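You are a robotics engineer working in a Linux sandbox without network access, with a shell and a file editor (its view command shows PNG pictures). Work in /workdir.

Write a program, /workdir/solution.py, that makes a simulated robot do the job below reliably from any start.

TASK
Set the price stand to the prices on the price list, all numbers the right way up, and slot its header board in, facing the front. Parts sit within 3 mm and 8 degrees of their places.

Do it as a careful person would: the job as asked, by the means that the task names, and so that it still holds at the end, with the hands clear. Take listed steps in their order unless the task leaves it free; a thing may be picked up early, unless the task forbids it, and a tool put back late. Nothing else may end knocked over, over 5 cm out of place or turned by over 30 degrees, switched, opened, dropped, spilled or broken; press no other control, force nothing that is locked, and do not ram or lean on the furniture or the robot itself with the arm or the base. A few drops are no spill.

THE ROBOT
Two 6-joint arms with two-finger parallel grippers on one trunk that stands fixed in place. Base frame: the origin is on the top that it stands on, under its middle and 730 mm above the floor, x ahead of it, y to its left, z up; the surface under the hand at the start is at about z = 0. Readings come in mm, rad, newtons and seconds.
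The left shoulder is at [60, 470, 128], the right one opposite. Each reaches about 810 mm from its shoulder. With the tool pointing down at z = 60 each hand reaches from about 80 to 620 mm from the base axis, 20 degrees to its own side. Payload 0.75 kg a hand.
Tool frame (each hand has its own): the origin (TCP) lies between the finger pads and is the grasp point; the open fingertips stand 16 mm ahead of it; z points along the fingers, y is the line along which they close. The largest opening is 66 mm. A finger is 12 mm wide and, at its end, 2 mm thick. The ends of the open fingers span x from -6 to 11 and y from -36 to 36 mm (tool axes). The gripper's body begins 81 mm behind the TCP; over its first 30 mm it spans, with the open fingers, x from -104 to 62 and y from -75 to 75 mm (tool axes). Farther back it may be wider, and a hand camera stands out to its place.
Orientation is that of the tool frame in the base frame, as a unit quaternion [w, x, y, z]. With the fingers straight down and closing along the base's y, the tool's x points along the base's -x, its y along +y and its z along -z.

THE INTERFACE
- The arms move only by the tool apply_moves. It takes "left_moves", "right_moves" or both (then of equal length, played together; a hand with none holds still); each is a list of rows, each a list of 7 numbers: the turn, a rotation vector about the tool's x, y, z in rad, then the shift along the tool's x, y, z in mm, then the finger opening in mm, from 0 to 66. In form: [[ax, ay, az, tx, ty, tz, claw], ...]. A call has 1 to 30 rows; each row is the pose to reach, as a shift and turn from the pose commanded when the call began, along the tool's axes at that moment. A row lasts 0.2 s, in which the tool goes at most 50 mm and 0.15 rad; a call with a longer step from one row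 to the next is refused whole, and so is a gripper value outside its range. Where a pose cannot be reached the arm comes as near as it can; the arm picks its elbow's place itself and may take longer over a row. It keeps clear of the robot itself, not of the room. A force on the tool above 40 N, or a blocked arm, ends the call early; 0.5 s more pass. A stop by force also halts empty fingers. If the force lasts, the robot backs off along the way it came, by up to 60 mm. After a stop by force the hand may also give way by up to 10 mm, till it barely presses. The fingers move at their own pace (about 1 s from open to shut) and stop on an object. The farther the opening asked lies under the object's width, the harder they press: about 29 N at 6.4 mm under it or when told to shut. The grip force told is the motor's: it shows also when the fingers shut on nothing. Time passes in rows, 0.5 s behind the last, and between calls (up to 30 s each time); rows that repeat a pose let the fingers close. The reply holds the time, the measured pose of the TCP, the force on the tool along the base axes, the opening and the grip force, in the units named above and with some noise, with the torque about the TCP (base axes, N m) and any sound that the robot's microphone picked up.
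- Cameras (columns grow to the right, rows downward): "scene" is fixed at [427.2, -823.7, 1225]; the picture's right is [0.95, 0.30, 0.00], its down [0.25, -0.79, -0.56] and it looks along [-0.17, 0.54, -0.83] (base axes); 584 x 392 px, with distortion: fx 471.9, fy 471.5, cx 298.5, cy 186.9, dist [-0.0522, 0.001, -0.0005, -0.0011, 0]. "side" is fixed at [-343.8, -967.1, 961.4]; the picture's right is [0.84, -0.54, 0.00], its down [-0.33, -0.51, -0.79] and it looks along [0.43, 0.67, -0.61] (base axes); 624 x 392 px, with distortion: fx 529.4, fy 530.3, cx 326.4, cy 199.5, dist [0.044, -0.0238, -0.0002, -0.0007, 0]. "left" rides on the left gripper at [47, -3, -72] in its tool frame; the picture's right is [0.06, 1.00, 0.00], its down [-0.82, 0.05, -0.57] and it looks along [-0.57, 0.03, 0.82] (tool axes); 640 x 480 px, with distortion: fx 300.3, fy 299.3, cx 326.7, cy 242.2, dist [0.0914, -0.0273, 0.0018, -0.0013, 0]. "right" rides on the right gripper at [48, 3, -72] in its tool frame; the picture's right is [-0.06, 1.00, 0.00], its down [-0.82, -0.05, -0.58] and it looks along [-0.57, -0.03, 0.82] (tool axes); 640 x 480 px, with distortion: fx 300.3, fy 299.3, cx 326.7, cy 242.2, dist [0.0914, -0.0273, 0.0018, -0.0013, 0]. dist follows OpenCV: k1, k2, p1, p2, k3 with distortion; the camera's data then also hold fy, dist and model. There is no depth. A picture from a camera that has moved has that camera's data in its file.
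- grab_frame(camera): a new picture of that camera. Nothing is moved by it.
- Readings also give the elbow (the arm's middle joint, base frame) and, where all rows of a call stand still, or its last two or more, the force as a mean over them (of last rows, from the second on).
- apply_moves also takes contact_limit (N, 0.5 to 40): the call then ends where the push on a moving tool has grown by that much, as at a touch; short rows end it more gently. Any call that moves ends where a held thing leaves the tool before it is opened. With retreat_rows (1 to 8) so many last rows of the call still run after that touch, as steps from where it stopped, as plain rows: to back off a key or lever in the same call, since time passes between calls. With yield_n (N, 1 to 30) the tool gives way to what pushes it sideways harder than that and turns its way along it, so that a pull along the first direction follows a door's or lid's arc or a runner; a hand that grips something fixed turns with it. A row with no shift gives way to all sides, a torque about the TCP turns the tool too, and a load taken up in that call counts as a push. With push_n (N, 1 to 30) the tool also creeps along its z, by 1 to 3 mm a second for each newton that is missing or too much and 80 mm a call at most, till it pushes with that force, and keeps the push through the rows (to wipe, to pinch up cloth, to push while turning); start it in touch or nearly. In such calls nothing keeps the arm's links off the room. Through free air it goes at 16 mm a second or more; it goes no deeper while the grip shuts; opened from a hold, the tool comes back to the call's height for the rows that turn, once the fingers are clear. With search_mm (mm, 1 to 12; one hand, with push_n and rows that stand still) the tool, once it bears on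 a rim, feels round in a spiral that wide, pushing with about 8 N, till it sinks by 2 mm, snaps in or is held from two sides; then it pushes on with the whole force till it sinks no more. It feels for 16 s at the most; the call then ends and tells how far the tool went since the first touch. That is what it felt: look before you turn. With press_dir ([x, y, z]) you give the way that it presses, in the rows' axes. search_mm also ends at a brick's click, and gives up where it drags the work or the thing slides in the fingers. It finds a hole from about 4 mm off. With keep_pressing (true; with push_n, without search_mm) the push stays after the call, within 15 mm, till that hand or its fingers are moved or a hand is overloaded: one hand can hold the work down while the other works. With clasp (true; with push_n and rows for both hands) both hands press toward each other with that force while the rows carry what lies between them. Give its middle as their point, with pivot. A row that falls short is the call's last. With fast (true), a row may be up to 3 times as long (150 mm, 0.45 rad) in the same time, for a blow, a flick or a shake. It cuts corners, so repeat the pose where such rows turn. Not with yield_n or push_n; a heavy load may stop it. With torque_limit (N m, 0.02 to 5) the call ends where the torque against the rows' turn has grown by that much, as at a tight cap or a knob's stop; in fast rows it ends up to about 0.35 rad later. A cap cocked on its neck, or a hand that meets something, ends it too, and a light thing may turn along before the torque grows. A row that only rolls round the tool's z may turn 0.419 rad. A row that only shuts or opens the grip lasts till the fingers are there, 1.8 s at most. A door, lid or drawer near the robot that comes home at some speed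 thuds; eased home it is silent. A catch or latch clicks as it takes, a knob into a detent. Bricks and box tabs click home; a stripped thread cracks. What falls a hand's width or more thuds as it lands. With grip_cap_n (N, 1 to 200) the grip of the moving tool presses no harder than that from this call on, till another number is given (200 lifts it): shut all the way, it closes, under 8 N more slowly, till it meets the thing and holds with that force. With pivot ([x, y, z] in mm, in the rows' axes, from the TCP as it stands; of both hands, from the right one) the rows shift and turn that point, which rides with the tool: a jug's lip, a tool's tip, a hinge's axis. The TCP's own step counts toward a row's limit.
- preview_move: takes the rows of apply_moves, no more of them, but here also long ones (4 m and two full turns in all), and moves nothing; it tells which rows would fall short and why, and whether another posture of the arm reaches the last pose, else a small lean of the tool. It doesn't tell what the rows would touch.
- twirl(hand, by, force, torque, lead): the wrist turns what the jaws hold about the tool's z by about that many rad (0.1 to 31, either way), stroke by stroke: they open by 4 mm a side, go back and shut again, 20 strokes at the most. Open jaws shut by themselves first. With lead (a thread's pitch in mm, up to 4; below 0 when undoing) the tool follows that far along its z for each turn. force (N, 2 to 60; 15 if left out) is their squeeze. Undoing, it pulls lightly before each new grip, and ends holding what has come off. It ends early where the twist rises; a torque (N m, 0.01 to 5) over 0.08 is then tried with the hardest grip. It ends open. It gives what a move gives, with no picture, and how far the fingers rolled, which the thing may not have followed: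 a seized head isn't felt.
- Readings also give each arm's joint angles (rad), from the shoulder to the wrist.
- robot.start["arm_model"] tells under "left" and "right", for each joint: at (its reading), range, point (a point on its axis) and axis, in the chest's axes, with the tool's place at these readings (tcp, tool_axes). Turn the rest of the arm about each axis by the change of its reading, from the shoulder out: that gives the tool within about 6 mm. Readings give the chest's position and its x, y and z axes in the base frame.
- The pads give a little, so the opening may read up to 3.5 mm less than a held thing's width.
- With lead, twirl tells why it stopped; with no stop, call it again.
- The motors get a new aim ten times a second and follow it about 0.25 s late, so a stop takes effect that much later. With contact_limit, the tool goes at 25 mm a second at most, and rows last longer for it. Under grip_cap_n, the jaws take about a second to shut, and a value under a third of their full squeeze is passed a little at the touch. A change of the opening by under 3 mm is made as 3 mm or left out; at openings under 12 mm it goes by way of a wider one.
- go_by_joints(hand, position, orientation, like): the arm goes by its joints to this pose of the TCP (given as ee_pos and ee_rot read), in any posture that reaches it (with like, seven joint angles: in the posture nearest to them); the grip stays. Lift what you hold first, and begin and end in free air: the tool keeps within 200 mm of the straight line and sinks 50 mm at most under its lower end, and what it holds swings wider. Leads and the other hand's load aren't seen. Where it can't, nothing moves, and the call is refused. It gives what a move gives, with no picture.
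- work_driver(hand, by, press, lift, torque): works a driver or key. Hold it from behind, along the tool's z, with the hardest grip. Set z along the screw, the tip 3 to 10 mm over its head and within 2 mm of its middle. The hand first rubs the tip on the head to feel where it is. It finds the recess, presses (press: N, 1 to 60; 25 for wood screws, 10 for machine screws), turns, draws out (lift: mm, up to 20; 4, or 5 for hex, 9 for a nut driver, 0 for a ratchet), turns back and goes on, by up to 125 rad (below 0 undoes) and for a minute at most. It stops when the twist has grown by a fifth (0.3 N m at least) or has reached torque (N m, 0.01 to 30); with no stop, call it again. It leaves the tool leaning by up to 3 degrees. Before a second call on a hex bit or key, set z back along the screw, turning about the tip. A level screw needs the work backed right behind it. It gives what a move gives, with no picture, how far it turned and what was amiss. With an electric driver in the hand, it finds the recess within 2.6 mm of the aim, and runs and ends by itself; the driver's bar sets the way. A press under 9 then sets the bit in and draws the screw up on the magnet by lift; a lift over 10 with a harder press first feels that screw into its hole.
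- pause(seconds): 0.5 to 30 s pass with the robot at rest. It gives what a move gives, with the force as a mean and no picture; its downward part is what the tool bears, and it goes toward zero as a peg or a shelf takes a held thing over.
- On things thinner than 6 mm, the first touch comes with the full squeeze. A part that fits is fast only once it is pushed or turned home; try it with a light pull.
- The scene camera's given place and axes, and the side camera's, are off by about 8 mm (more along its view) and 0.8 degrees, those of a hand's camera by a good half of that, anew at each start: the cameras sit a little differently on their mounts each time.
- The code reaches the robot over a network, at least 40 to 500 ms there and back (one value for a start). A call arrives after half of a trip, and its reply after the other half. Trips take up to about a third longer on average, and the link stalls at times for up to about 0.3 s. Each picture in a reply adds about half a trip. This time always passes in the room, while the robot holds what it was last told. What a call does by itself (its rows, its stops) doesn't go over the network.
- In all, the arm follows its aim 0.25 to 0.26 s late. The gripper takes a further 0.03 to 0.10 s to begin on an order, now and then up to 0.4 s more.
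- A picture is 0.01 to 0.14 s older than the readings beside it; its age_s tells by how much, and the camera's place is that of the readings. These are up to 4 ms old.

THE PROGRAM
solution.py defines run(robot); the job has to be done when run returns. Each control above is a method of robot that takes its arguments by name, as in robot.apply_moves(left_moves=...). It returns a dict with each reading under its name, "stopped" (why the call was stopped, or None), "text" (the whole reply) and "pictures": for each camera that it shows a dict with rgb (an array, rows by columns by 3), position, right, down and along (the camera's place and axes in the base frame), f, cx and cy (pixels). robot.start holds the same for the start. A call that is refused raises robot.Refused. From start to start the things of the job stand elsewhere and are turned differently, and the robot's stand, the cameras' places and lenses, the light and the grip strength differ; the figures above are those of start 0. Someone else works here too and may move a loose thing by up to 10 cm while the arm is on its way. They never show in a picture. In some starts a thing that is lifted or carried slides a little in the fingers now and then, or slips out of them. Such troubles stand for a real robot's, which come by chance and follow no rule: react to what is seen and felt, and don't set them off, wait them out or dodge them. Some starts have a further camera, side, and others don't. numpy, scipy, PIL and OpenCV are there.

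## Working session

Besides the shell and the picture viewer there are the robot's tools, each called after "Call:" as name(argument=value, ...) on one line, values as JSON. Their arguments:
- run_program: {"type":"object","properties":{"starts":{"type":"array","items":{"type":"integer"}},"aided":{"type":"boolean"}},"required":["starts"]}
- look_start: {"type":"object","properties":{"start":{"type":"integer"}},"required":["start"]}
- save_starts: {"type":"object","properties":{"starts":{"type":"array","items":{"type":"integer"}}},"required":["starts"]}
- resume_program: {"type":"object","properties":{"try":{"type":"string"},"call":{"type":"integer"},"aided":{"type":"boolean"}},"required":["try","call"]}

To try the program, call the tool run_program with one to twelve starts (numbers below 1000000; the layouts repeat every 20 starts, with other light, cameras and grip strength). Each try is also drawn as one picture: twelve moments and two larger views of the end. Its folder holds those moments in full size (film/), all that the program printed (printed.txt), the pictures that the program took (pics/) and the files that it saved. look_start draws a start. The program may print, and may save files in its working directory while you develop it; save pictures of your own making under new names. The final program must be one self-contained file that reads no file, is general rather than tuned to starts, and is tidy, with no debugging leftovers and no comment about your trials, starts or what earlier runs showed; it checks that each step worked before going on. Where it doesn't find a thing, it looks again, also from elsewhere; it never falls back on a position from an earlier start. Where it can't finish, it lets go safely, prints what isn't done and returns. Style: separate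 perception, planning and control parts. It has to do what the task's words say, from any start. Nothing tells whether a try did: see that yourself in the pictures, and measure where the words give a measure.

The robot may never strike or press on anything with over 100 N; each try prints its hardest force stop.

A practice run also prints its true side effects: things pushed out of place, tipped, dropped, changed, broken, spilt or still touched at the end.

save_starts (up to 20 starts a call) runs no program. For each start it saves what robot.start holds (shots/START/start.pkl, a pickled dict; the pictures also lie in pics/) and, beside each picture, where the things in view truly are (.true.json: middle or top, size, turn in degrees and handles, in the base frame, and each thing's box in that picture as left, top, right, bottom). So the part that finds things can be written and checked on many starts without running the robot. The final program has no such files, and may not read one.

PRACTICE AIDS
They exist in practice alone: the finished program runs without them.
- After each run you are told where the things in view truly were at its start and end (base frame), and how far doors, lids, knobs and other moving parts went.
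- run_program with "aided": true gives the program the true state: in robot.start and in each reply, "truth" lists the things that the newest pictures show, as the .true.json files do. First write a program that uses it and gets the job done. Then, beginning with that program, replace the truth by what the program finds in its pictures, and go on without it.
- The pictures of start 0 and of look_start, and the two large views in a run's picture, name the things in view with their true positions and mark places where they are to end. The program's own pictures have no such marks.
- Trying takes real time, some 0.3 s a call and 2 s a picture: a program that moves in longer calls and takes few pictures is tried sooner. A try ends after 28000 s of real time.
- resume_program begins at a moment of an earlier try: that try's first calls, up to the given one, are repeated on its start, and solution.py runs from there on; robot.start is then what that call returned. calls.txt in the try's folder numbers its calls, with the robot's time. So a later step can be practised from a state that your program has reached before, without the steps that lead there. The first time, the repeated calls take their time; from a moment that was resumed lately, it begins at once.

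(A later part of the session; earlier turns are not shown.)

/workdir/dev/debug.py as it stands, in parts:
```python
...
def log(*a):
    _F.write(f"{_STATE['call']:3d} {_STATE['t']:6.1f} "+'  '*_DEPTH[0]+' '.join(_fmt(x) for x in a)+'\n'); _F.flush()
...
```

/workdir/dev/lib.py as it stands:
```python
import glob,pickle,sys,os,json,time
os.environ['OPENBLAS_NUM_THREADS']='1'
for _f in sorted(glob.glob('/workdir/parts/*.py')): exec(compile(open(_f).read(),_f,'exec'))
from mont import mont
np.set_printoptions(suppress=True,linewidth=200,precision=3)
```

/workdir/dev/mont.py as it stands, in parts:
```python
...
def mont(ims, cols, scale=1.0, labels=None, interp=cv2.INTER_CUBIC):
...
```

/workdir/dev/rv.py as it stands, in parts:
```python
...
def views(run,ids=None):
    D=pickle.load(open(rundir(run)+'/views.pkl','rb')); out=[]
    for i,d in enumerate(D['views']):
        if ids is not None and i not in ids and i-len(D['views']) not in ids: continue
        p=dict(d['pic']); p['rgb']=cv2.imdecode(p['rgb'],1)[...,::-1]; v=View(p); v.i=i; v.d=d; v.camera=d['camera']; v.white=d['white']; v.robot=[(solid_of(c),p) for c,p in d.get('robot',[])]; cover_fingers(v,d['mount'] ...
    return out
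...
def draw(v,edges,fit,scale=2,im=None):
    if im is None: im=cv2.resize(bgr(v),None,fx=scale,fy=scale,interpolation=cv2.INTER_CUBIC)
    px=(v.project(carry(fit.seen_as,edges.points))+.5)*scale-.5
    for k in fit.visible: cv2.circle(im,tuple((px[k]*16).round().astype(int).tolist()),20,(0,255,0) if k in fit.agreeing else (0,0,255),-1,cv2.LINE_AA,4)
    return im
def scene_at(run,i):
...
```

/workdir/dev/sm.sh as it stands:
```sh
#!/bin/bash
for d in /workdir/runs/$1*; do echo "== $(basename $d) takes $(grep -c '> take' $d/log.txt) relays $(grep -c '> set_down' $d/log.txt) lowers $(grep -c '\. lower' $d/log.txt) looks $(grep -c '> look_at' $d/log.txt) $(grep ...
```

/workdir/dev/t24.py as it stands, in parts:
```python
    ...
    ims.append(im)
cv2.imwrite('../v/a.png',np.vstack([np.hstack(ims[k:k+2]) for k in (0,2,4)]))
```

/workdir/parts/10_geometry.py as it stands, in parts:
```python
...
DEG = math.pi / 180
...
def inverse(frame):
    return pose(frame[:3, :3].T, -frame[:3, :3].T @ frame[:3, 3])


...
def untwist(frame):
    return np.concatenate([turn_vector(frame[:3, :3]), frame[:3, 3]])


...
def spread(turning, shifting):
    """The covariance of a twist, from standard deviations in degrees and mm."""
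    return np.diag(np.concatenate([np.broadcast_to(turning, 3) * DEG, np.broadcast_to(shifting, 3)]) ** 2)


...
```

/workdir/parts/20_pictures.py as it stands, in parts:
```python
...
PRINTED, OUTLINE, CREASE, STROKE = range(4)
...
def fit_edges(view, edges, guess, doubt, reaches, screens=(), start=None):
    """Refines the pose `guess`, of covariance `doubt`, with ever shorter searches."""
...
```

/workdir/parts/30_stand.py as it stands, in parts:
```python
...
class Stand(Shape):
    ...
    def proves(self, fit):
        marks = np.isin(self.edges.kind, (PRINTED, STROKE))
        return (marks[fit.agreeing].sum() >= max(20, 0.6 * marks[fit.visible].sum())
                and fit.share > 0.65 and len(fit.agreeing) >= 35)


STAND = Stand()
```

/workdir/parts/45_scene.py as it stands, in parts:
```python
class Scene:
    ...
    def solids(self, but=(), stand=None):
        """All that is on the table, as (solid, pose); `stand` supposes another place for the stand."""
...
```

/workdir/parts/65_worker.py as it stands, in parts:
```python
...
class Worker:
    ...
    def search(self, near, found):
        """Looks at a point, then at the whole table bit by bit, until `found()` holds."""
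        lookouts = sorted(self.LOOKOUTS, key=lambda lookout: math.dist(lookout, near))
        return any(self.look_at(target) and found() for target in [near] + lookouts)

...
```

Call:
run_program(starts=[203,204,205,206,207,209,212,215], aided=true)

```text
start 203: the program ran to its end; ended at 1078 s after 488 calls; force stops 0; side effects: price header is still touched; picture: runs/016_start203/film.png
truly, at the start (base frame, mm): price stand middle [336.0, 52.0, 28.0], turned -79.0 degrees; number two block middle [176.0, -160.0, 16.0], turned -122.0 degrees; number seven block middle [402.0, -104.0, 16.0], turned -2.0 degrees; number zero block middle [231.0, -217.0, 16.0], turned -88.0 degrees; number three block middle [169.0, 281.0, 16.0], turned -46.0 degrees; number two block middle [169.0, 196.0, 16.0], turned -171.0 degrees; number zero block middle [167.0, -67.0, 16.0], turned 18.0 degrees; number eight block middle [319.0, 227.0, 16.0], turned -81.0 degrees; number six block middle [262.0, 214.0, 16.0], turned 47.0 degrees; number zero block middle [206.0, 375.0, 16.0], turned 0.0 degrees; number one block middle [327.0, -235.0, 16.0], turned -8.0 degrees; number zero block middle [443.0, 227.0, 16.0], turned 174.0 degrees; number eight block middle [292.0, -132.0, 16.0], turned -128.0 degrees; number zero block middle [444.0, -115.0, 16.0], turned -113.0 degrees; header board middle [427.0, -226.0, 39.0], turned -98.0 degrees; number nine block middle [345.0, -115.0, 16.0], turned -89.0 degrees
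truly, at the end (base frame, mm): price stand middle [337.0, 53.0, 28.0], turned -79.0 degrees; number two block middle [255.0, 29.0, 25.0], turned -79.0 degrees; number seven block middle [261.0, -2.0, 25.0], turned -79.0 degrees; number zero block middle [361.0, -14.0, 43.0], turned -79.0 degrees; number three block middle [302.0, 38.0, 34.0], turned -79.0 degrees; number two block middle [308.0, 7.0, 34.0], turned -79.0 degrees; number zero block middle [267.0, -32.0, 25.0], turned -79.0 degrees; number eight block middle [402.0, 26.0, 52.0], turned -79.0 degrees; number six block middle [355.0, 16.0, 43.0], turned -79.0 degrees; number zero block middle [408.0, -5.0, 52.0], turned -79.0 degrees; number one block middle [390.0, 86.0, 52.0], turned -79.0 degrees; number zero block middle [396.0, 56.0, 52.0], turned -79.0 degrees; number eight block middle [349.0, 47.0, 43.0], turned -79.0 degrees; number zero block middle [314.0, -23.0, 34.0], turned -79.0 degrees; header board middle [290.0, -424.0, 178.0], turned 90.0 degrees; white bonbon middle [300.0, -417.0, 14.0], turned -89.0 degrees
Not done: too many steps have failed

start 204: the program ran to its end; ended at 955 s after 370 calls; force stops 0; side effects: none; picture: runs/016_start204/film.png
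truly, at the start (base frame, mm): price stand middle [349.0, 39.0, 28.0], turned 8.0 degrees; number two block middle [176.0, -118.0, 16.0], turned -51.0 degrees; number seven block middle [197.0, -70.0, 16.0], turned 10.0 degrees; number zero block middle [272.0, -181.0, 16.0], turned -94.0 degrees; number three block middle [340.0, 355.0, 16.0], turned -66.0 degrees; number two block middle [296.0, 235.0, 16.0], turned -175.0 degrees; number zero block middle [153.0, -46.0, 16.0], turned 19.0 degrees; number eight block middle [395.0, 197.0, 16.0], turned -105.0 degrees; number six block middle [199.0, 131.0, 16.0], turned 14.0 degrees; number zero block middle [117.0, 329.0, 16.0], turned 26.0 degrees; number one block middle [135.0, -174.0, 16.0], turned 12.0 degrees; number zero block middle [406.0, 292.0, 16.0], turned -150.0 degrees; number eight block middle [266.0, -131.0, 16.0], turned -84.0 degrees; number zero block middle [340.0, -215.0, 16.0], turned -103.0 degrees; header board middle [424.0, -207.0, 39.0], turned -81.0 degrees; number nine block middle [345.0, -115.0, 16.0], turned -89.0 degrees
truly, at the end (base frame, mm): price stand middle [349.0, 39.0, 28.0], turned 8.0 degrees; number two block middle [368.0, -45.0, 25.0], turned 8.0 degrees; number seven block middle [399.0, -40.0, 25.0], turned 8.0 degrees; number zero block middle [429.0, -36.0, 25.0], turned 7.0 degrees; number three block middle [362.0, 3.0, 34.0], turned 7.0 degrees; number two block middle [393.0, 8.0, 34.0], turned 8.0 degrees; number zero block middle [410.0, 107.0, 52.0], turned 7.0 degrees; number eight block middle [379.0, 103.0, 52.0], turned 8.0 degrees; number six block middle [387.0, 55.0, 43.0], turned 8.0 degrees; number zero block middle [417.0, 59.0, 43.0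], turned 8.0 degrees; number one block middle [319.0, 94.0, 52.0], turned 7.0 degrees; number zero block middle [423.0, 11.0, 34.0], turned 7.0 degrees; number eight block middle [355.0, 51.0, 43.0], turned 8.0 degrees; number zero block middle [349.0, 98.0, 52.0], turned 8.0 degrees; header board middle [337.0, 134.0, 75.0], turned 8.0 degrees; white bonbon middle [300.0, -417.0, 14.0], turned -89.0 degrees

start 205: the program ran to its end; ended at 1335 s after 473 calls; force stops 0; side effects: bonbon white broken; picture: runs/016_start205/film.png
truly, at the start (base frame, mm): price stand middle [291.0, 90.0, 28.0], turned -83.0 degrees; number two block middle [103.0, -149.0, 16.0], turned -78.0 degrees; number seven block middle [179.0, -95.0, 16.0], turned -21.0 degrees; number zero block middle [370.0, -211.0, 16.0], turned -65.0 degrees; number three block middle [174.0, 319.0, 16.0], turned -51.0 degrees; number two block middle [396.0, 310.0, 16.0], turned -172.0 degrees; number zero block middle [229.0, -63.0, 16.0], turned 5.0 degrees; number eight block middle [376.0, 259.0, 16.0], turned -50.0 degrees; number six block middle [129.0, 128.0, 16.0], turned -19.0 degrees; number zero block middle [127.0, 255.0, 16.0], turned 27.0 degrees; number one block middle [246.0, -163.0, 16.0], turned 15.0 degrees; number zero block middle [327.0, 307.0, 16.0], turned -174.0 degrees; number eight block middle [299.0, -68.0, 16.0], turned -93.0 degrees; number zero block middle [424.0, -100.0, 16.0], turned -106.0 degrees; header board middle [515.0, -131.0, 39.0], turned -115.0 degrees; number nine block middle [345.0, -65.0, 16.0], turned -89.0 degrees
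truly, at the end (base frame, mm): price stand middle [291.0, 90.0, 28.0], turned -83.0 degrees; number two block middle [208.0, 71.0, 25.0], turned -83.0 degrees; number seven block middle [198.0, -83.0, 11.0], turned -99.0 degrees; number zero block middle [263.0, 16.0, 34.0], turned -82.0 degrees; number three block middle [256.0, 77.0, 34.0], turned -83.0 degrees; number two block middle [259.0, 46.0, 34.0], turned -84.0 degrees; number zero block middle [311.0, 22.0, 43.0], turned -83.0 degrees; number eight block middle [355.0, 58.0, 52.0], turned -83.0 degrees; number six block middle [307.0, 52.0, 43.0], turned -83.0 degrees; number zero block middle [359.0, 27.0, 52.0], turned -83.0 degrees; number one block middle [124.0, -67.0, 16.0], turned -45.0 degrees; number zero block middle [351.0, 89.0, 52.0], turned -83.0 degrees; number eight block middle [303.0, 83.0, 43.0], turned -83.0 degrees; number zero block middle [216.0, 10.0, 25.0], turned -83.0 degrees; header board middle [515.0, -131.0, 39.0], turned -115.0 degrees; heart bonbon middle [300.0, -422.0, 14.0], turned -87.0 degrees
Not done: a block is missing or out of reach

start 206: the program ran to its end; ended at 585 s after 278 calls; force stops 0; side effects: none; picture: runs/016_start206/film.png
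truly, at the start (base frame, mm): price stand middle [343.0, 0.0, 28.0], turned -102.0 degrees; number two block middle [133.0, -284.0, 16.0], turned -105.0 degrees; number seven block middle [299.0, -226.0, 16.0], turned 2.0 degrees; number zero block middle [189.0, -271.0, 16.0], turned -105.0 degrees; number three block middle [389.0, 310.0, 16.0], turned -60.0 degrees; number two block middle [286.0, 180.0, 16.0], turned 139.0 degrees; number zero block middle [113.0, -96.0, 16.0], turned 0.0 degrees; number eight block middle [453.0, 176.0, 16.0], turned -88.0 degrees; number six block middle [180.0, 152.0, 16.0], turned -18.0 degrees; number zero block middle [101.0, 269.0, 16.0], turned 19.0 degrees; number one block middle [163.0, -120.0, 16.0], turned -18.0 degrees; number zero block middle [398.0, 235.0, 16.0], turned -168.0 degrees; number eight block middle [173.0, -59.0, 16.0], turned -60.0 degrees; number zero block middle [354.0, -227.0, 16.0], turned -110.0 degrees; header board middle [436.0, -272.0, 39.0], turned -89.0 degrees; number nine block middle [345.0, -165.0, 16.0], turned -89.0 degrees
truly, at the end (base frame, mm): price stand middle [343.0, 0.0, 28.0], turned -102.0 degrees; number two block middle [259.0, 9.0, 25.0], turned -102.0 degrees; number seven block middle [252.0, -21.0, 25.0], turned -101.0 degrees; number zero block middle [246.0, -52.0, 25.0], turned -102.0 degrees; number three block middle [306.0, -1.0, 34.0], turned -102.0 degrees; number two block middle [299.0, -30.0, 34.0], turned -102.0 degrees; number zero block middle [387.0, -80.0, 52.0], turned -102.0 degrees; number eight block middle [393.0, -50.0, 52.0], turned -102.0 degrees; number six block middle [346.0, -40.0, 43.0], turned -102.0 degrees; number zero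 block middle [101.0, 269.0, 16.0], turned 19.0 degrees; number one block middle [406.0, 11.0, 52.0], turned -102.0 degrees; number zero block middle [399.0, -20.0, 52.0], turned -100.0 degrees; number eight block middle [353.0, -10.0, 43.0], turned -102.0 degrees; number zero block middle [340.0, -71.0, 43.0], turned -102.0 degrees; header board middle [436.0, -272.0, 39.0], turned -89.0 degrees; white bonbon middle [300.0, -411.0, 14.0], turned -81.0 degrees
Not done: a block is missing or out of reach

start 207: the program ran to its end; ended at 965 s after 412 calls; force stops 0; side effects: price header is still touched; picture: runs/016_start207/film.png
truly, at the start (base frame, mm): price stand middle [345.0, 5.0, 28.0], turned 171.0 degrees; number two block middle [177.0, -250.0, 16.0], turned -118.0 degrees; number seven block middle [285.0, -216.0, 16.0], turned 22.0 degrees; number zero block middle [300.0, -325.0, 16.0], turned -61.0 degrees; number three block middle [360.0, 276.0, 16.0], turned -87.0 degrees; number two block middle [156.0, 34.0, 16.0], turned 160.0 degrees; number zero block middle [172.0, -73.0, 16.0], turned 23.0 degrees; number eight block middle [351.0, 164.0, 16.0], turned -95.0 degrees; number six block middle [113.0, 81.0, 16.0], turned 40.0 degrees; number zero block middle [179.0, 296.0, 16.0], turned 42.0 degrees; number one block middle [240.0, -230.0, 16.0], turned 14.0 degrees; number zero block middle [347.0, 213.0, 16.0], turned 138.0 degrees; number eight block middle [193.0, -153.0, 16.0], turned -78.0 degrees; number zero block middle [330.0, -227.0, 16.0], turned -96.0 degrees; header board middle [422.0, -240.0, 39.0], turned -100.0 degrees; number four block middle [285.0, 225.0, 16.0], turned -2.0 degrees
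truly, at the end (base frame, mm): price stand middle [345.0, 5.0, 28.0], turned 171.0 degrees; number two block middle [350.0, 91.0, 25.0], turned 171.0 degrees; number seven block middle [319.0, 95.0, 25.0], turned 171.0 degrees; number zero block middle [281.0, 52.0, 34.0], turned 172.0 degrees; number three block middle [342.0, 43.0, 34.0], turned 171.0 degrees; number two block middle [312.0, 48.0, 34.0], turned 172.0 degrees; number zero block middle [274.0, 5.0, 43.0], turned 171.0 degrees; number eight block middle [297.0, -47.0, 52.0], turned 172.0 degrees; number six block middle [304.0, 0.0, 43.0], turned 171.0 degrees; number zero block middle [267.0, -43.0, 52.0], turned 171.0 degrees; number one block middle [359.0, -56.0, 52.0], turned 171.0 degrees; number zero block middle [328.0, -52.0, 52.0], turned 171.0 degrees; number eight block middle [335.0, -5.0, 43.0], turned 171.0 degrees; number zero block middle [289.0, 100.0, 25.0], turned 171.0 degrees; header board middle [286.0, -405.0, 191.0], turned 90.0 degrees; white bonbon middle [300.0, -411.0, 14.0], turned -81.0 degrees
Not done: too many steps have failed

start 209: the program ran to its end; ended at 947 s after 411 calls; force stops 0; side effects: price header is still touched; picture: runs/016_start209/film.png
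truly, at the start (base frame, mm): price stand middle [324.0, -1.0, 28.0], turned -72.0 degrees; number two block middle [140.0, -242.0, 16.0], turned -104.0 degrees; number seven block middle [269.0, -217.0, 16.0], turned 6.0 degrees; number zero block middle [339.0, -290.0, 16.0], turned -89.0 degrees; number three block middle [393.0, 201.0, 16.0], turned -68.0 degrees; number two block middle [298.0, 174.0, 16.0], turned 176.0 degrees; number zero block middle [88.0, -47.0, 16.0], turned 1.0 degrees; number eight block middle [349.0, 183.0, 16.0], turned -91.0 degrees; number six block middle [128.0, 97.0, 16.0], turned 20.0 degrees; number zero block middle [285.0, 323.0, 16.0], turned -28.0 degrees; number one block middle [128.0, -127.0, 16.0], turned -5.0 degrees; number zero block middle [324.0, 272.0, 16.0], turned 150.0 degrees; number eight block middle [250.0, -172.0, 16.0], turned -88.0 degrees; number zero block middle [345.0, -205.0, 16.0], turned -100.0 degrees; header board middle [413.0, -273.0, 39.0], turned -83.0 degrees; number nine block middle [345.0, -165.0, 16.0], turned -89.0 degrees
truly, at the end (base frame, mm): price stand middle [324.0, -1.0, 28.0], turned -72.0 degrees; number two block middle [245.0, -35.0, 25.0], turned -72.0 degrees; number seven block middle [255.0, -64.0, 25.0], turned -72.0 degrees; number zero block middle [401.0, -50.0, 52.0], turned -72.0 degrees; number three block middle [291.0, -20.0, 34.0], turned -73.0 degrees; number two block middle [301.0, -50.0, 34.0], turned -73.0 degrees; number zero block middle [382.0, 9.0, 52.0], turned -73.0 degrees; number eight block middle [392.0, -20.0, 52.0], turned -72.0 degrees; number six block middle [346.0, -35.0, 43.0], turned -72.0 degrees; number zero block middle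 [355.0, -64.0, 43.0], turned -72.0 degrees; number one block middle [373.0, 38.0, 52.0], turned -73.0 degrees; number zero block middle [310.0, -80.0, 34.0], turned -72.0 degrees; number eight block middle [337.0, -6.0, 43.0], turned -71.0 degrees; number zero block middle [264.0, -94.0, 25.0], turned -72.0 degrees; header board middle [290.0, -429.0, 180.0], turned 90.0 degrees; white bonbon middle [300.0, -411.0, 14.0], turned -81.0 degrees
Not done: too many steps have failed

start 212: the program ran to its end; ended at 1100 s after 508 calls; force stops 0; side effects: price header is still touched; picture: runs/016_start212/film.png
truly, at the start (base frame, mm): price stand middle [363.0, 64.0, 28.0], turned -95.0 degrees; number two block middle [144.0, -181.0, 16.0], turned -64.0 degrees; number seven block middle [165.0, -91.0, 16.0], turned 36.0 degrees; number zero block middle [258.0, -226.0, 16.0], turned -75.0 degrees; number three block middle [279.0, 356.0, 16.0], turned -64.0 degrees; number two block middle [400.0, 224.0, 16.0], turned 150.0 degrees; number zero block middle [212.0, -45.0, 16.0], turned 17.0 degrees; number eight block middle [348.0, 232.0, 16.0], turned -76.0 degrees; number six block middle [125.0, 123.0, 16.0], turned 46.0 degrees; number zero block middle [97.0, 241.0, 16.0], turned -33.0 degrees; number one block middle [243.0, -160.0, 16.0], turned -24.0 degrees; number zero block middle [290.0, 231.0, 16.0], turned -165.0 degrees; number eight block middle [290.0, -135.0, 16.0], turned -127.0 degrees; number zero block middle [302.0, -83.0, 16.0], turned -90.0 degrees; header board middle [434.0, -215.0, 39.0], turned -122.0 degrees; number nine block middle [345.0, -115.0, 16.0], turned -89.0 degrees
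truly, at the end (base frame, mm): price stand middle [364.0, 65.0, 28.0], turned -95.0 degrees; number two block middle [279.0, 64.0, 25.0], turned -95.0 degrees; number seven block middle [276.0, 33.0, 25.0], turned -95.0 degrees; number zero block middle [321.0, -2.0, 34.0], turned -94.0 degrees; number three block middle [327.0, 59.0, 34.0], turned -95.0 degrees; number two block middle [324.0, 29.0, 34.0], turned -95.0 degrees; number zero block middle [422.0, 52.0, 52.0], turned -95.0 degrees; number eight block middle [420.0, 21.0, 52.0], turned -95.0 degrees; number six block middle [371.0, 25.0, 43.0], turned -95.0 degrees; number zero block middle [417.0, -10.0, 52.0], turned -95.0 degrees; number one block middle [424.0, 83.0, 52.0], turned -95.0 degrees; number zero block middle [369.0, -6.0, 43.0], turned -95.0 degrees; number eight block middle [374.0, 56.0, 43.0], turned -95.0 degrees; number zero block middle [273.0, 2.0, 25.0], turned -95.0 degrees; header board middle [287.0, -428.0, 185.0], turned 89.0 degrees; white bonbon middle [300.0, -417.0, 14.0], turned -89.0 degrees
Not done: too many steps have failed

start 215: the program ran to its end; ended at 656 s after 324 calls; force stops 0; side effects: none; picture: runs/016_start215/film.png
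truly, at the start (base frame, mm): price stand middle [264.0, -7.0, 28.0], turned -78.0 degrees; number two block middle [354.0, -312.0, 16.0], turned -66.0 degrees; number seven block middle [277.0, -230.0, 16.0], turned -14.0 degrees; number zero block middle [190.0, -270.0, 16.0], turned -103.0 degrees; number three block middle [390.0, 175.0, 16.0], turned -61.0 degrees; number two block middle [271.0, 158.0, 16.0], turned 174.0 degrees; number zero block middle [242.0, -178.0, 16.0], turned 0.0 degrees; number eight block middle [435.0, 130.0, 16.0], turned -62.0 degrees; number six block middle [169.0, 178.0, 16.0], turned 14.0 degrees; number zero block middle [285.0, 318.0, 16.0], turned 35.0 degrees; number one block middle [191.0, -190.0, 16.0], turned 2.0 degrees; number zero block middle [323.0, 269.0, 16.0], turned 169.0 degrees; number eight block middle [298.0, -175.0, 16.0], turned -99.0 degrees; number zero block middle [351.0, -224.0, 16.0], turned -110.0 degrees; header board middle [458.0, -271.0, 39.0], turned -107.0 degrees; number nine block middle [345.0, -165.0, 16.0], turned -89.0 degrees
truly, at the end (base frame, mm): price stand middle [264.0, -7.0, 28.0], turned -78.0 degrees; number two block middle [183.0, -32.0, 25.0], turned -77.0 degrees; number seven block middle [189.0, -63.0, 25.0], turned -78.0 degrees; number zero block middle [324.0, -2.0, 52.0], turned -77.0 degrees; number three block middle [230.0, -22.0, 34.0], turned -79.0 degrees; number two block middle [236.0, -52.0, 34.0], turned -78.0 degrees; number zero block middle [243.0, -83.0, 34.0], turned -78.0 degrees; number eight block middle [330.0, -32.0, 52.0], turned -79.0 degrees; number six block middle [283.0, -43.0, 43.0], turned -78.0 degrees; number zero block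 middle [290.0, -73.0, 43.0], turned -78.0 degrees; number one block middle [317.0, 28.0, 52.0], turned -77.0 degrees; number zero block middle [337.0, -62.0, 52.0], turned -77.0 degrees; number eight block middle [277.0, -12.0, 43.0], turned -77.0 degrees; number zero block middle [196.0, -93.0, 25.0], turned -78.0 degrees; header board middle [458.0, -271.0, 39.0], turned -107.0 degrees; white bonbon middle [300.0, -411.0, 14.0], turned -81.0 degrees
Not done: a block is missing or out of reach
```

```bash
cd /workdir; dev/sm.sh 016 130
```

```text
== 016_start203 takes 15 relays 1 lowers 0 looks 12 488 1078.3 END cpu 79.37
323  705.9         !!! Setback there is no clear way
369  779.9   !!! Setback the board didn't go in
374  795.2   !!! Setback the board didn't go in
413  895.3   !!! Setback the board didn't go in
487 1071.8 !!! Stuck too many steps have failed
== 016_start204 takes 18 relays 4 lowers 0 looks 2 370  954.5 END cpu 45.59
 72  189.6   !!! Setback there is no clear way
== 016_start205 takes 47 relays 3 lowers 0 looks 66 473 1334.5 END cpu 90.68
236  601.3   !!! Setback the block didn't go in
299  814.0   !!! Setback the block didn't go in
356 1007.8   STOPPED apply_moves stopped in row 24 (right hand): the held thing left the tool; the commanded pose is now the measu
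356 1007.8   REMARK stopped in row 24 (right hand): the held thing left the tool; the commanded pose is now the measured one
357 1009.6   !!! Dropped
417 1136.8   !!! Setback the block wasn't gripped
430 1175.7   !!! Setback the block wasn't gripped
443 1214.6   !!! Setback the block wasn't gripped
443 1214.6   !!! Setback there is no clear way
443 1214.6   !!! Setback there is no clear way
443 1214.6   !!! Setback there is no clear way
443 1214.6   !!! Setback there is no clear way
443 1214.6   !!! Setback there is no clear way
443 1214.6   !!! Setback there is no clear way
443 1214.6   !!! Setback there is no clear way
443 1214.6   !!! Setback there is no clear way
443 1214.6   !!! Setback there is no clear way
443 1214.6   !!! Setback there is no clear way
443 1214.6   !!! Setback there is no clear way
443 1214.6   !!! Setback there is no clear way
443 1214.6   !!! Setback there is no clear way
443 1214.6   !!! Setback there is no clear way
443 1214.6   !!! Setback there is no clear way
443 1214.6   !!! Setback there is no clear way
443 1214.6   !!! Setback there is no clear way
443 1214.6   !!! Setback there is no clear way
443 1214.6   !!! Setback there is no clear way
443 1214.6   !!! Setback there is no clear way
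443 1214.6   !!! Setback there is no clear way
443 1214.6   !!! Setback there is no clear way
443 1214.6   !!! Setback there is no clear way
443 1214.6   !!! Setback there is no clear way
443 1214.6   !!! Setback there is no clear way
443 1214.6   !!! Setback there is no clear way
443 1214.6   !!! Setback there is no clear way
443 1214.6   !!! Setback there is no clear way
443 1214.6   !!! Setback there is no clear way
443 1214.6   !!! Setback there is no clear way
443 1214.6   !!! Setback there is no clear way
443 1214.6   !!! Setback there is no clear way
443 1214.6   !!! Setback there is no clear way
443 1214.6   !!! Setback there is no clear way
443 1214.6   !!! Setback there is no clear way
443 1214.6   !!! Setback there is no clear way
443 1214.6   !!! Setback there is no clear way
443 1214.6   !!! Setback there is no clear way
443 1214.6   !!! Setback there is no clear way
443 1214.6   !!! Setback there is no clear way
443 1214.6   !!! Setback there is no clear way
443 1214.6   !!! Setback there is no clear way
443 1214.6   !!! Setback there is no clear way
443 1214.6   !!! Setback there is no clear way
443 1214.6   !!! Setback there is no clear way
443 1214.6   !!! Setback there is no clear way
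443 1214.6   !!! Setback there is no clear way
443 1214.6   !!! Setback there is no clear way
443 1214.6   !!! Setback there is no clear way
443 1214.6   !!! Setback there is no clear way
443 1214.6   !!! Setback there is no clear way
443 1214.6   !!! Setback there is no clear way
443 1214.6   !!! Setback there is no clear way
443 1214.6   !!! Setback there is no clear way
443 1214.6   !!! Setback there is no clear way
443 1214.6   !!! Setback there is no clear way
443 1214.6   !!! Setback there is no clear way
443 1214.6   !!! Setback there is no clear way
443 1214.6   !!! Setback there is no clear way
443 1214.6   !!! Setback there is no clear way
443 1214.6   !!! Setback there is no clear way
443 1214.6   !!! Setback there is no clear way
443 1214.6   !!! Setback there is no clear way
443 1214.6   !!! Setback there is no clear way
443 1214.6   !!! Setback there is no clear way
443 1214.6   !!! Setback there is no clear way
443 1214.6   !!! Setback there is no clear way
443 1214.6   !!! Setback there is no clear way
443 1214.6     !!! Setback there is no clear way
443 1214.6     !!! Setback there is no clear way
443 1214.6     !!! Setback there is no clear way
443 1214.6     !!! Setback there is no clear way
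443 1214.6     !!! Setback there is no clear way
472 1329.9 !!! Stuck a block is missing or out of reach
== 016_start206 takes 12 relays 0 lowers 0 looks 16 278  584.5 END cpu 39.56
277  580.8 !!! Stuck a block is missing or out of reach
== 016_start207 takes 15 relays 1 lowers 0 looks 12 412  965.4 END cpu 58.41
411  959.0 !!! Stuck too many steps have failed
== 016_start209 takes 14 relays 0 lowers 0 looks 12 411  946.4 END cpu 71.38
409  937.2 !!! Stuck too many steps have failed
== 016_start212 takes 16 relays 1 lowers 0 looks 13 508 1099.9 END cpu 84.70
166  344.6   !!! Setback the block has gone
507 1092.9 !!! Stuck too many steps have failed
== 016_start215 takes 14 relays 1 lowers 0 looks 25 324  655.8 END cpu 50.25
245  485.4   !!! Setback the block didn't go in
268  526.1   !!! Setback the block didn't go in
323  652.0 !!! Stuck a block is missing or out of reach
```

```bash
cd /workdir && sed -i 's/| cut -c1-${2:-170};/| cut -c1-${2:-170} | uniq -c -f2 | head -14;/; s/ lowers $(grep -c .\\. lower. $d\/log.txt)/ steers $(grep -c " steer" $d\/log.txt)/' dev/sm.sh; for r in 203 207 209 212; do echo == $r; awk '/> straddle/{f=1} f' runs/016_start$r/log.txt | awk '/> insert/{f=1} f' | grep -E 'sees|PIC|measure_load|locate|!!!|feel' | head -$([ $r = 203 ] && echo 44 || echo 7) | sed 's/slip.*//; s/= P.*in_hand//' | cut -c1-130; done
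```

```text
== 203
290  641.6       PIC 60 left
290  641.6         sees price stand 9 
291  641.6     PIC 61 right
291  641.6       sees price stand 
291  641.6   < measure_load right  P(10.7,-0.1,57.7 yaw-179.9 tilt149.7) rel [0.3, -0.2, 0.4, -1.8, -0.9, 36.9] cpu1.2
294  646.7       PIC 62 left
294  646.7         sees price stand 9 
295  646.7     PIC 63 right
295  646.7       sees price stand 
295  646.7   < measure_load right  P(10.9,0.1,58.8 yaw-179.9 tilt149.7) rel [0.4, -0.1, -0.2, 0.4, 0.3, 5.0] cpu1.0
297  651.4   < feel_down P(434.9,30.7,95.4 yaw100.9 tilt149.7) [2.50 4] = True 
298  653.1   < feel_down P(434.1,30.4,88.4 yaw100.4 tilt149.8) [2.50] = True 
299  653.1       PIC 64 left
299  653.1         sees price stand 9 
300  653.1     PIC 65 right
300  653.1       sees  
300  653.1   < measure_load right = None 
301  656.6   > locate price stand [332.8, 50.8, 0.4]
305  667.6         PIC 66 left
305  667.6           sees price stand 9 
305  667.6   < locate = None 
310  687.9       PIC 67 left
310  687.9         sees price stand 9 
311  687.9     PIC 68 right
311  687.9       sees price stand 
311  687.9   < measure_load right  P(9.7,-0.1,58.7 yaw180.0 tilt147.9) rel [-0.2, -2.4, 0.1, 2.3, 0.2, 27.5] cpu1.2
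314  692.9       PIC 69 left
314  692.9         sees price stand 9 
315  692.9     PIC 70 right
315  692.9       sees price stand 
315  692.9   < measure_load right  P(9.2,0.1,59.3 yaw-179.9 tilt147.7) rel [0.1, -0.4, -0.4, 0.2, -0.3, 5.4] cpu1.1
317  697.7   < feel_down P(434.7,30.1,95.4 yaw100.8 tilt147.7) [2.50 4] = True 
318  699.3   < feel_down P(434.3,30.1,88.4 yaw101.3 tilt147.8) [2.50] = True 
319  699.3       PIC 71 left
319  699.3         sees price stand 9 
321  702.2       PIC 72 left
321  702.2         sees price stand 9 
322  702.2     PIC 73 right
322  702.2       sees  
322  702.2   < measure_load right = None cpu1.7
323  705.9   > locate price stand [332.5, 50.8, 0.5]
323  705.9         !!! Setback there is no clear way
326  714.7         PIC 74 right
326  714.7           sees price stand 
== 207
283  613.6       PIC 56 left
283  613.6         sees price stand 
284  613.6     PIC 57 right
284  613.6       sees price stand 9 
284  613.6   < measure_load right  P(3.0,-0.1,48.9 yaw-180.0 tilt179.9) rel [-0.2, -0.2, -0.1, 1.2, -0.8, 33.1] 
287  618.1       PIC 58 left
287  618.1         sees price stand 
== 209
260  594.6       PIC 53 left
260  594.6         sees price stand 9 
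261  594.6     PIC 54 right
261  594.6       sees price stand 
261  594.6   < measure_load right  P(18.4,0.0,56.4 yaw-179.9 tilt159.8) rel [0.9, -0.1, -0.1, 0.6, 1.1, 46.7] cpu1.2
264  600.7       PIC 55 left
264  600.7         sees price stand 9 
== 212
279  575.8       PIC 58 left
279  575.8         sees price stand 9 
280  575.8     PIC 59 right
280  575.8       sees price stand 
280  575.8   < measure_load right  P(11.0,-0.2,56.8 yaw-179.9 tilt150.6) rel [-0.3, 0.0, 0.2, 1.7, -0.9, 28.9] cpu1.5
283  580.7       PIC 60 left
283  580.7         sees price stand 9 
```

```bash
cd /workdir/dev && cat > t18.py <<'E'
from rv import *
ims=[]
for a in sys.argv[1:]:
  run,ids=a.split(':')
  for v in views(run,[int(a) for a in ids.split(',')]):
    S,M,d=scene_at(run,v.i); place=S.stand
    scr=[(s,inverse(place)@w,1) for s,w in S.solids([STAND])+v.robot]
    fit=fit_edges(v,STAND.edges,inverse(d['then'])@place,spread(.5,3),(12,8,4,2),STAND.screens+scr)
    marks=np.isin(STAND.edges.kind,(PRINTED,STROKE))
    print(v.i,len(fit.agreeing),len(fit.visible),marks[fit.agreeing].sum(),marks[fit.visible].sum(),STAND.proves(fit),untwist(inverse(place)@d['then']@fit.seen_as)/np.repeat([DEG,1],3))
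    ims.append(draw(v,STAND.edges,fit,1))
cv2.imwrite('../v/a.png',mont(ims,3,.8,list(range(len(ims)))))
E
cat > nostand.py <<'E'
import re,sys,glob
for d in sorted(glob.glob('/workdir/runs/'+sys.argv[1]+'*')):
    ctx=None; out=[]
    for l in open(d+'/log.txt'):
        m=re.match(r'\s*\d+\s+[\d.]+ > (\w+)',l)
        if m: ctx=m[1]
        m=re.search(r'PIC (\d+)',l)
        if m: p=m[1]
        if ' sees ' in l and ctx=='insert' and 'stand' not in l: out.append(p)
    print(d[-12:],' '.join(out))
E
python3 nostand.py 016; grep -B3 "didn't go in" ../runs/016_start2{05,15}/log.txt | cut -c22-190
```

```text
016_start203 48 65 73 94 99 110 115 122 129
016_start204 
016_start205 40 42 44 46 48 50 55 57 59 61 63 65 70 72 74 76 78
016_start206 
016_start207 59 62 67 70 73 78 81 86 91 98 103
016_start209 58 63 68 73 80 85 92 97 102 107 114
016_start212 63 70 77 86 93 100 107 114 123 128 133
016_start215 48 50 52 54 56 58 64
log.txt-236  601.3       < look_at = True 
log.txt-236  601.3     < search = True 
log.txt-236  601.3   < locate = None 
log.txt:236  601.3   !!! Setback the block didn't go in

log.txt-299  814.0       < look_at = True 
log.txt-299  814.0     < search = True 
log.txt-299  814.0   < locate = None 
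log.txt:299  814.0   !!! Setback the block didn't go in

log.txt-245  485.4       < look_at = True 
log.txt-245  485.4     < search = True 
log.txt-245  485.4   < locate = None 
log.txt:245  485.4   !!! Setback the block didn't go in

log.txt-268  526.1   PIC 64 right
log.txt-268  526.1     sees  slip [0.0, 0.0, 0.0] [0.0, 0.0, 0.0]
log.txt-268  526.1   < block_in_hole [0 1] 7 = False 
log.txt:268  526.1   !!! Setback the block didn't go in
```

```bash
cd /workdir/dev && python3 t18.py 016_start203:48,65 016_start205:40,55,70 016_start207:59 016_start209:58 016_start215:48,64
```

```text
48 34 35 23 24 False [ 0.049 -0.378  0.207  0.133 -0.162  0.895]
65 26 26 18 18 False [-0.06  -0.011 -0.146  0.233 -0.121  0.99 ]
40 31 31 16 16 False [ 0.097 -0.098  0.075  0.256 -0.39   1.056]
55 29 29 15 15 False [ 0.07  -0.167  0.09   0.539 -0.491  0.653]
70 30 30 15 15 False [-0.043 -0.09   0.023  0.51  -0.414  0.996]
59 32 32 25 25 False [-0.179 -0.041  0.037  0.121 -0.152  1.151]
58 19 19 11 11 False [-0.177  0.089 -0.031  0.357 -0.186  0.689]
48 23 25 9 11 False [ 0.02   0.104 -0.046 -0.208 -0.273  0.911]
64 39 39 19 19 False [-0.303 -0.008  0.024 -0.662  0.127  1.31 ]
```

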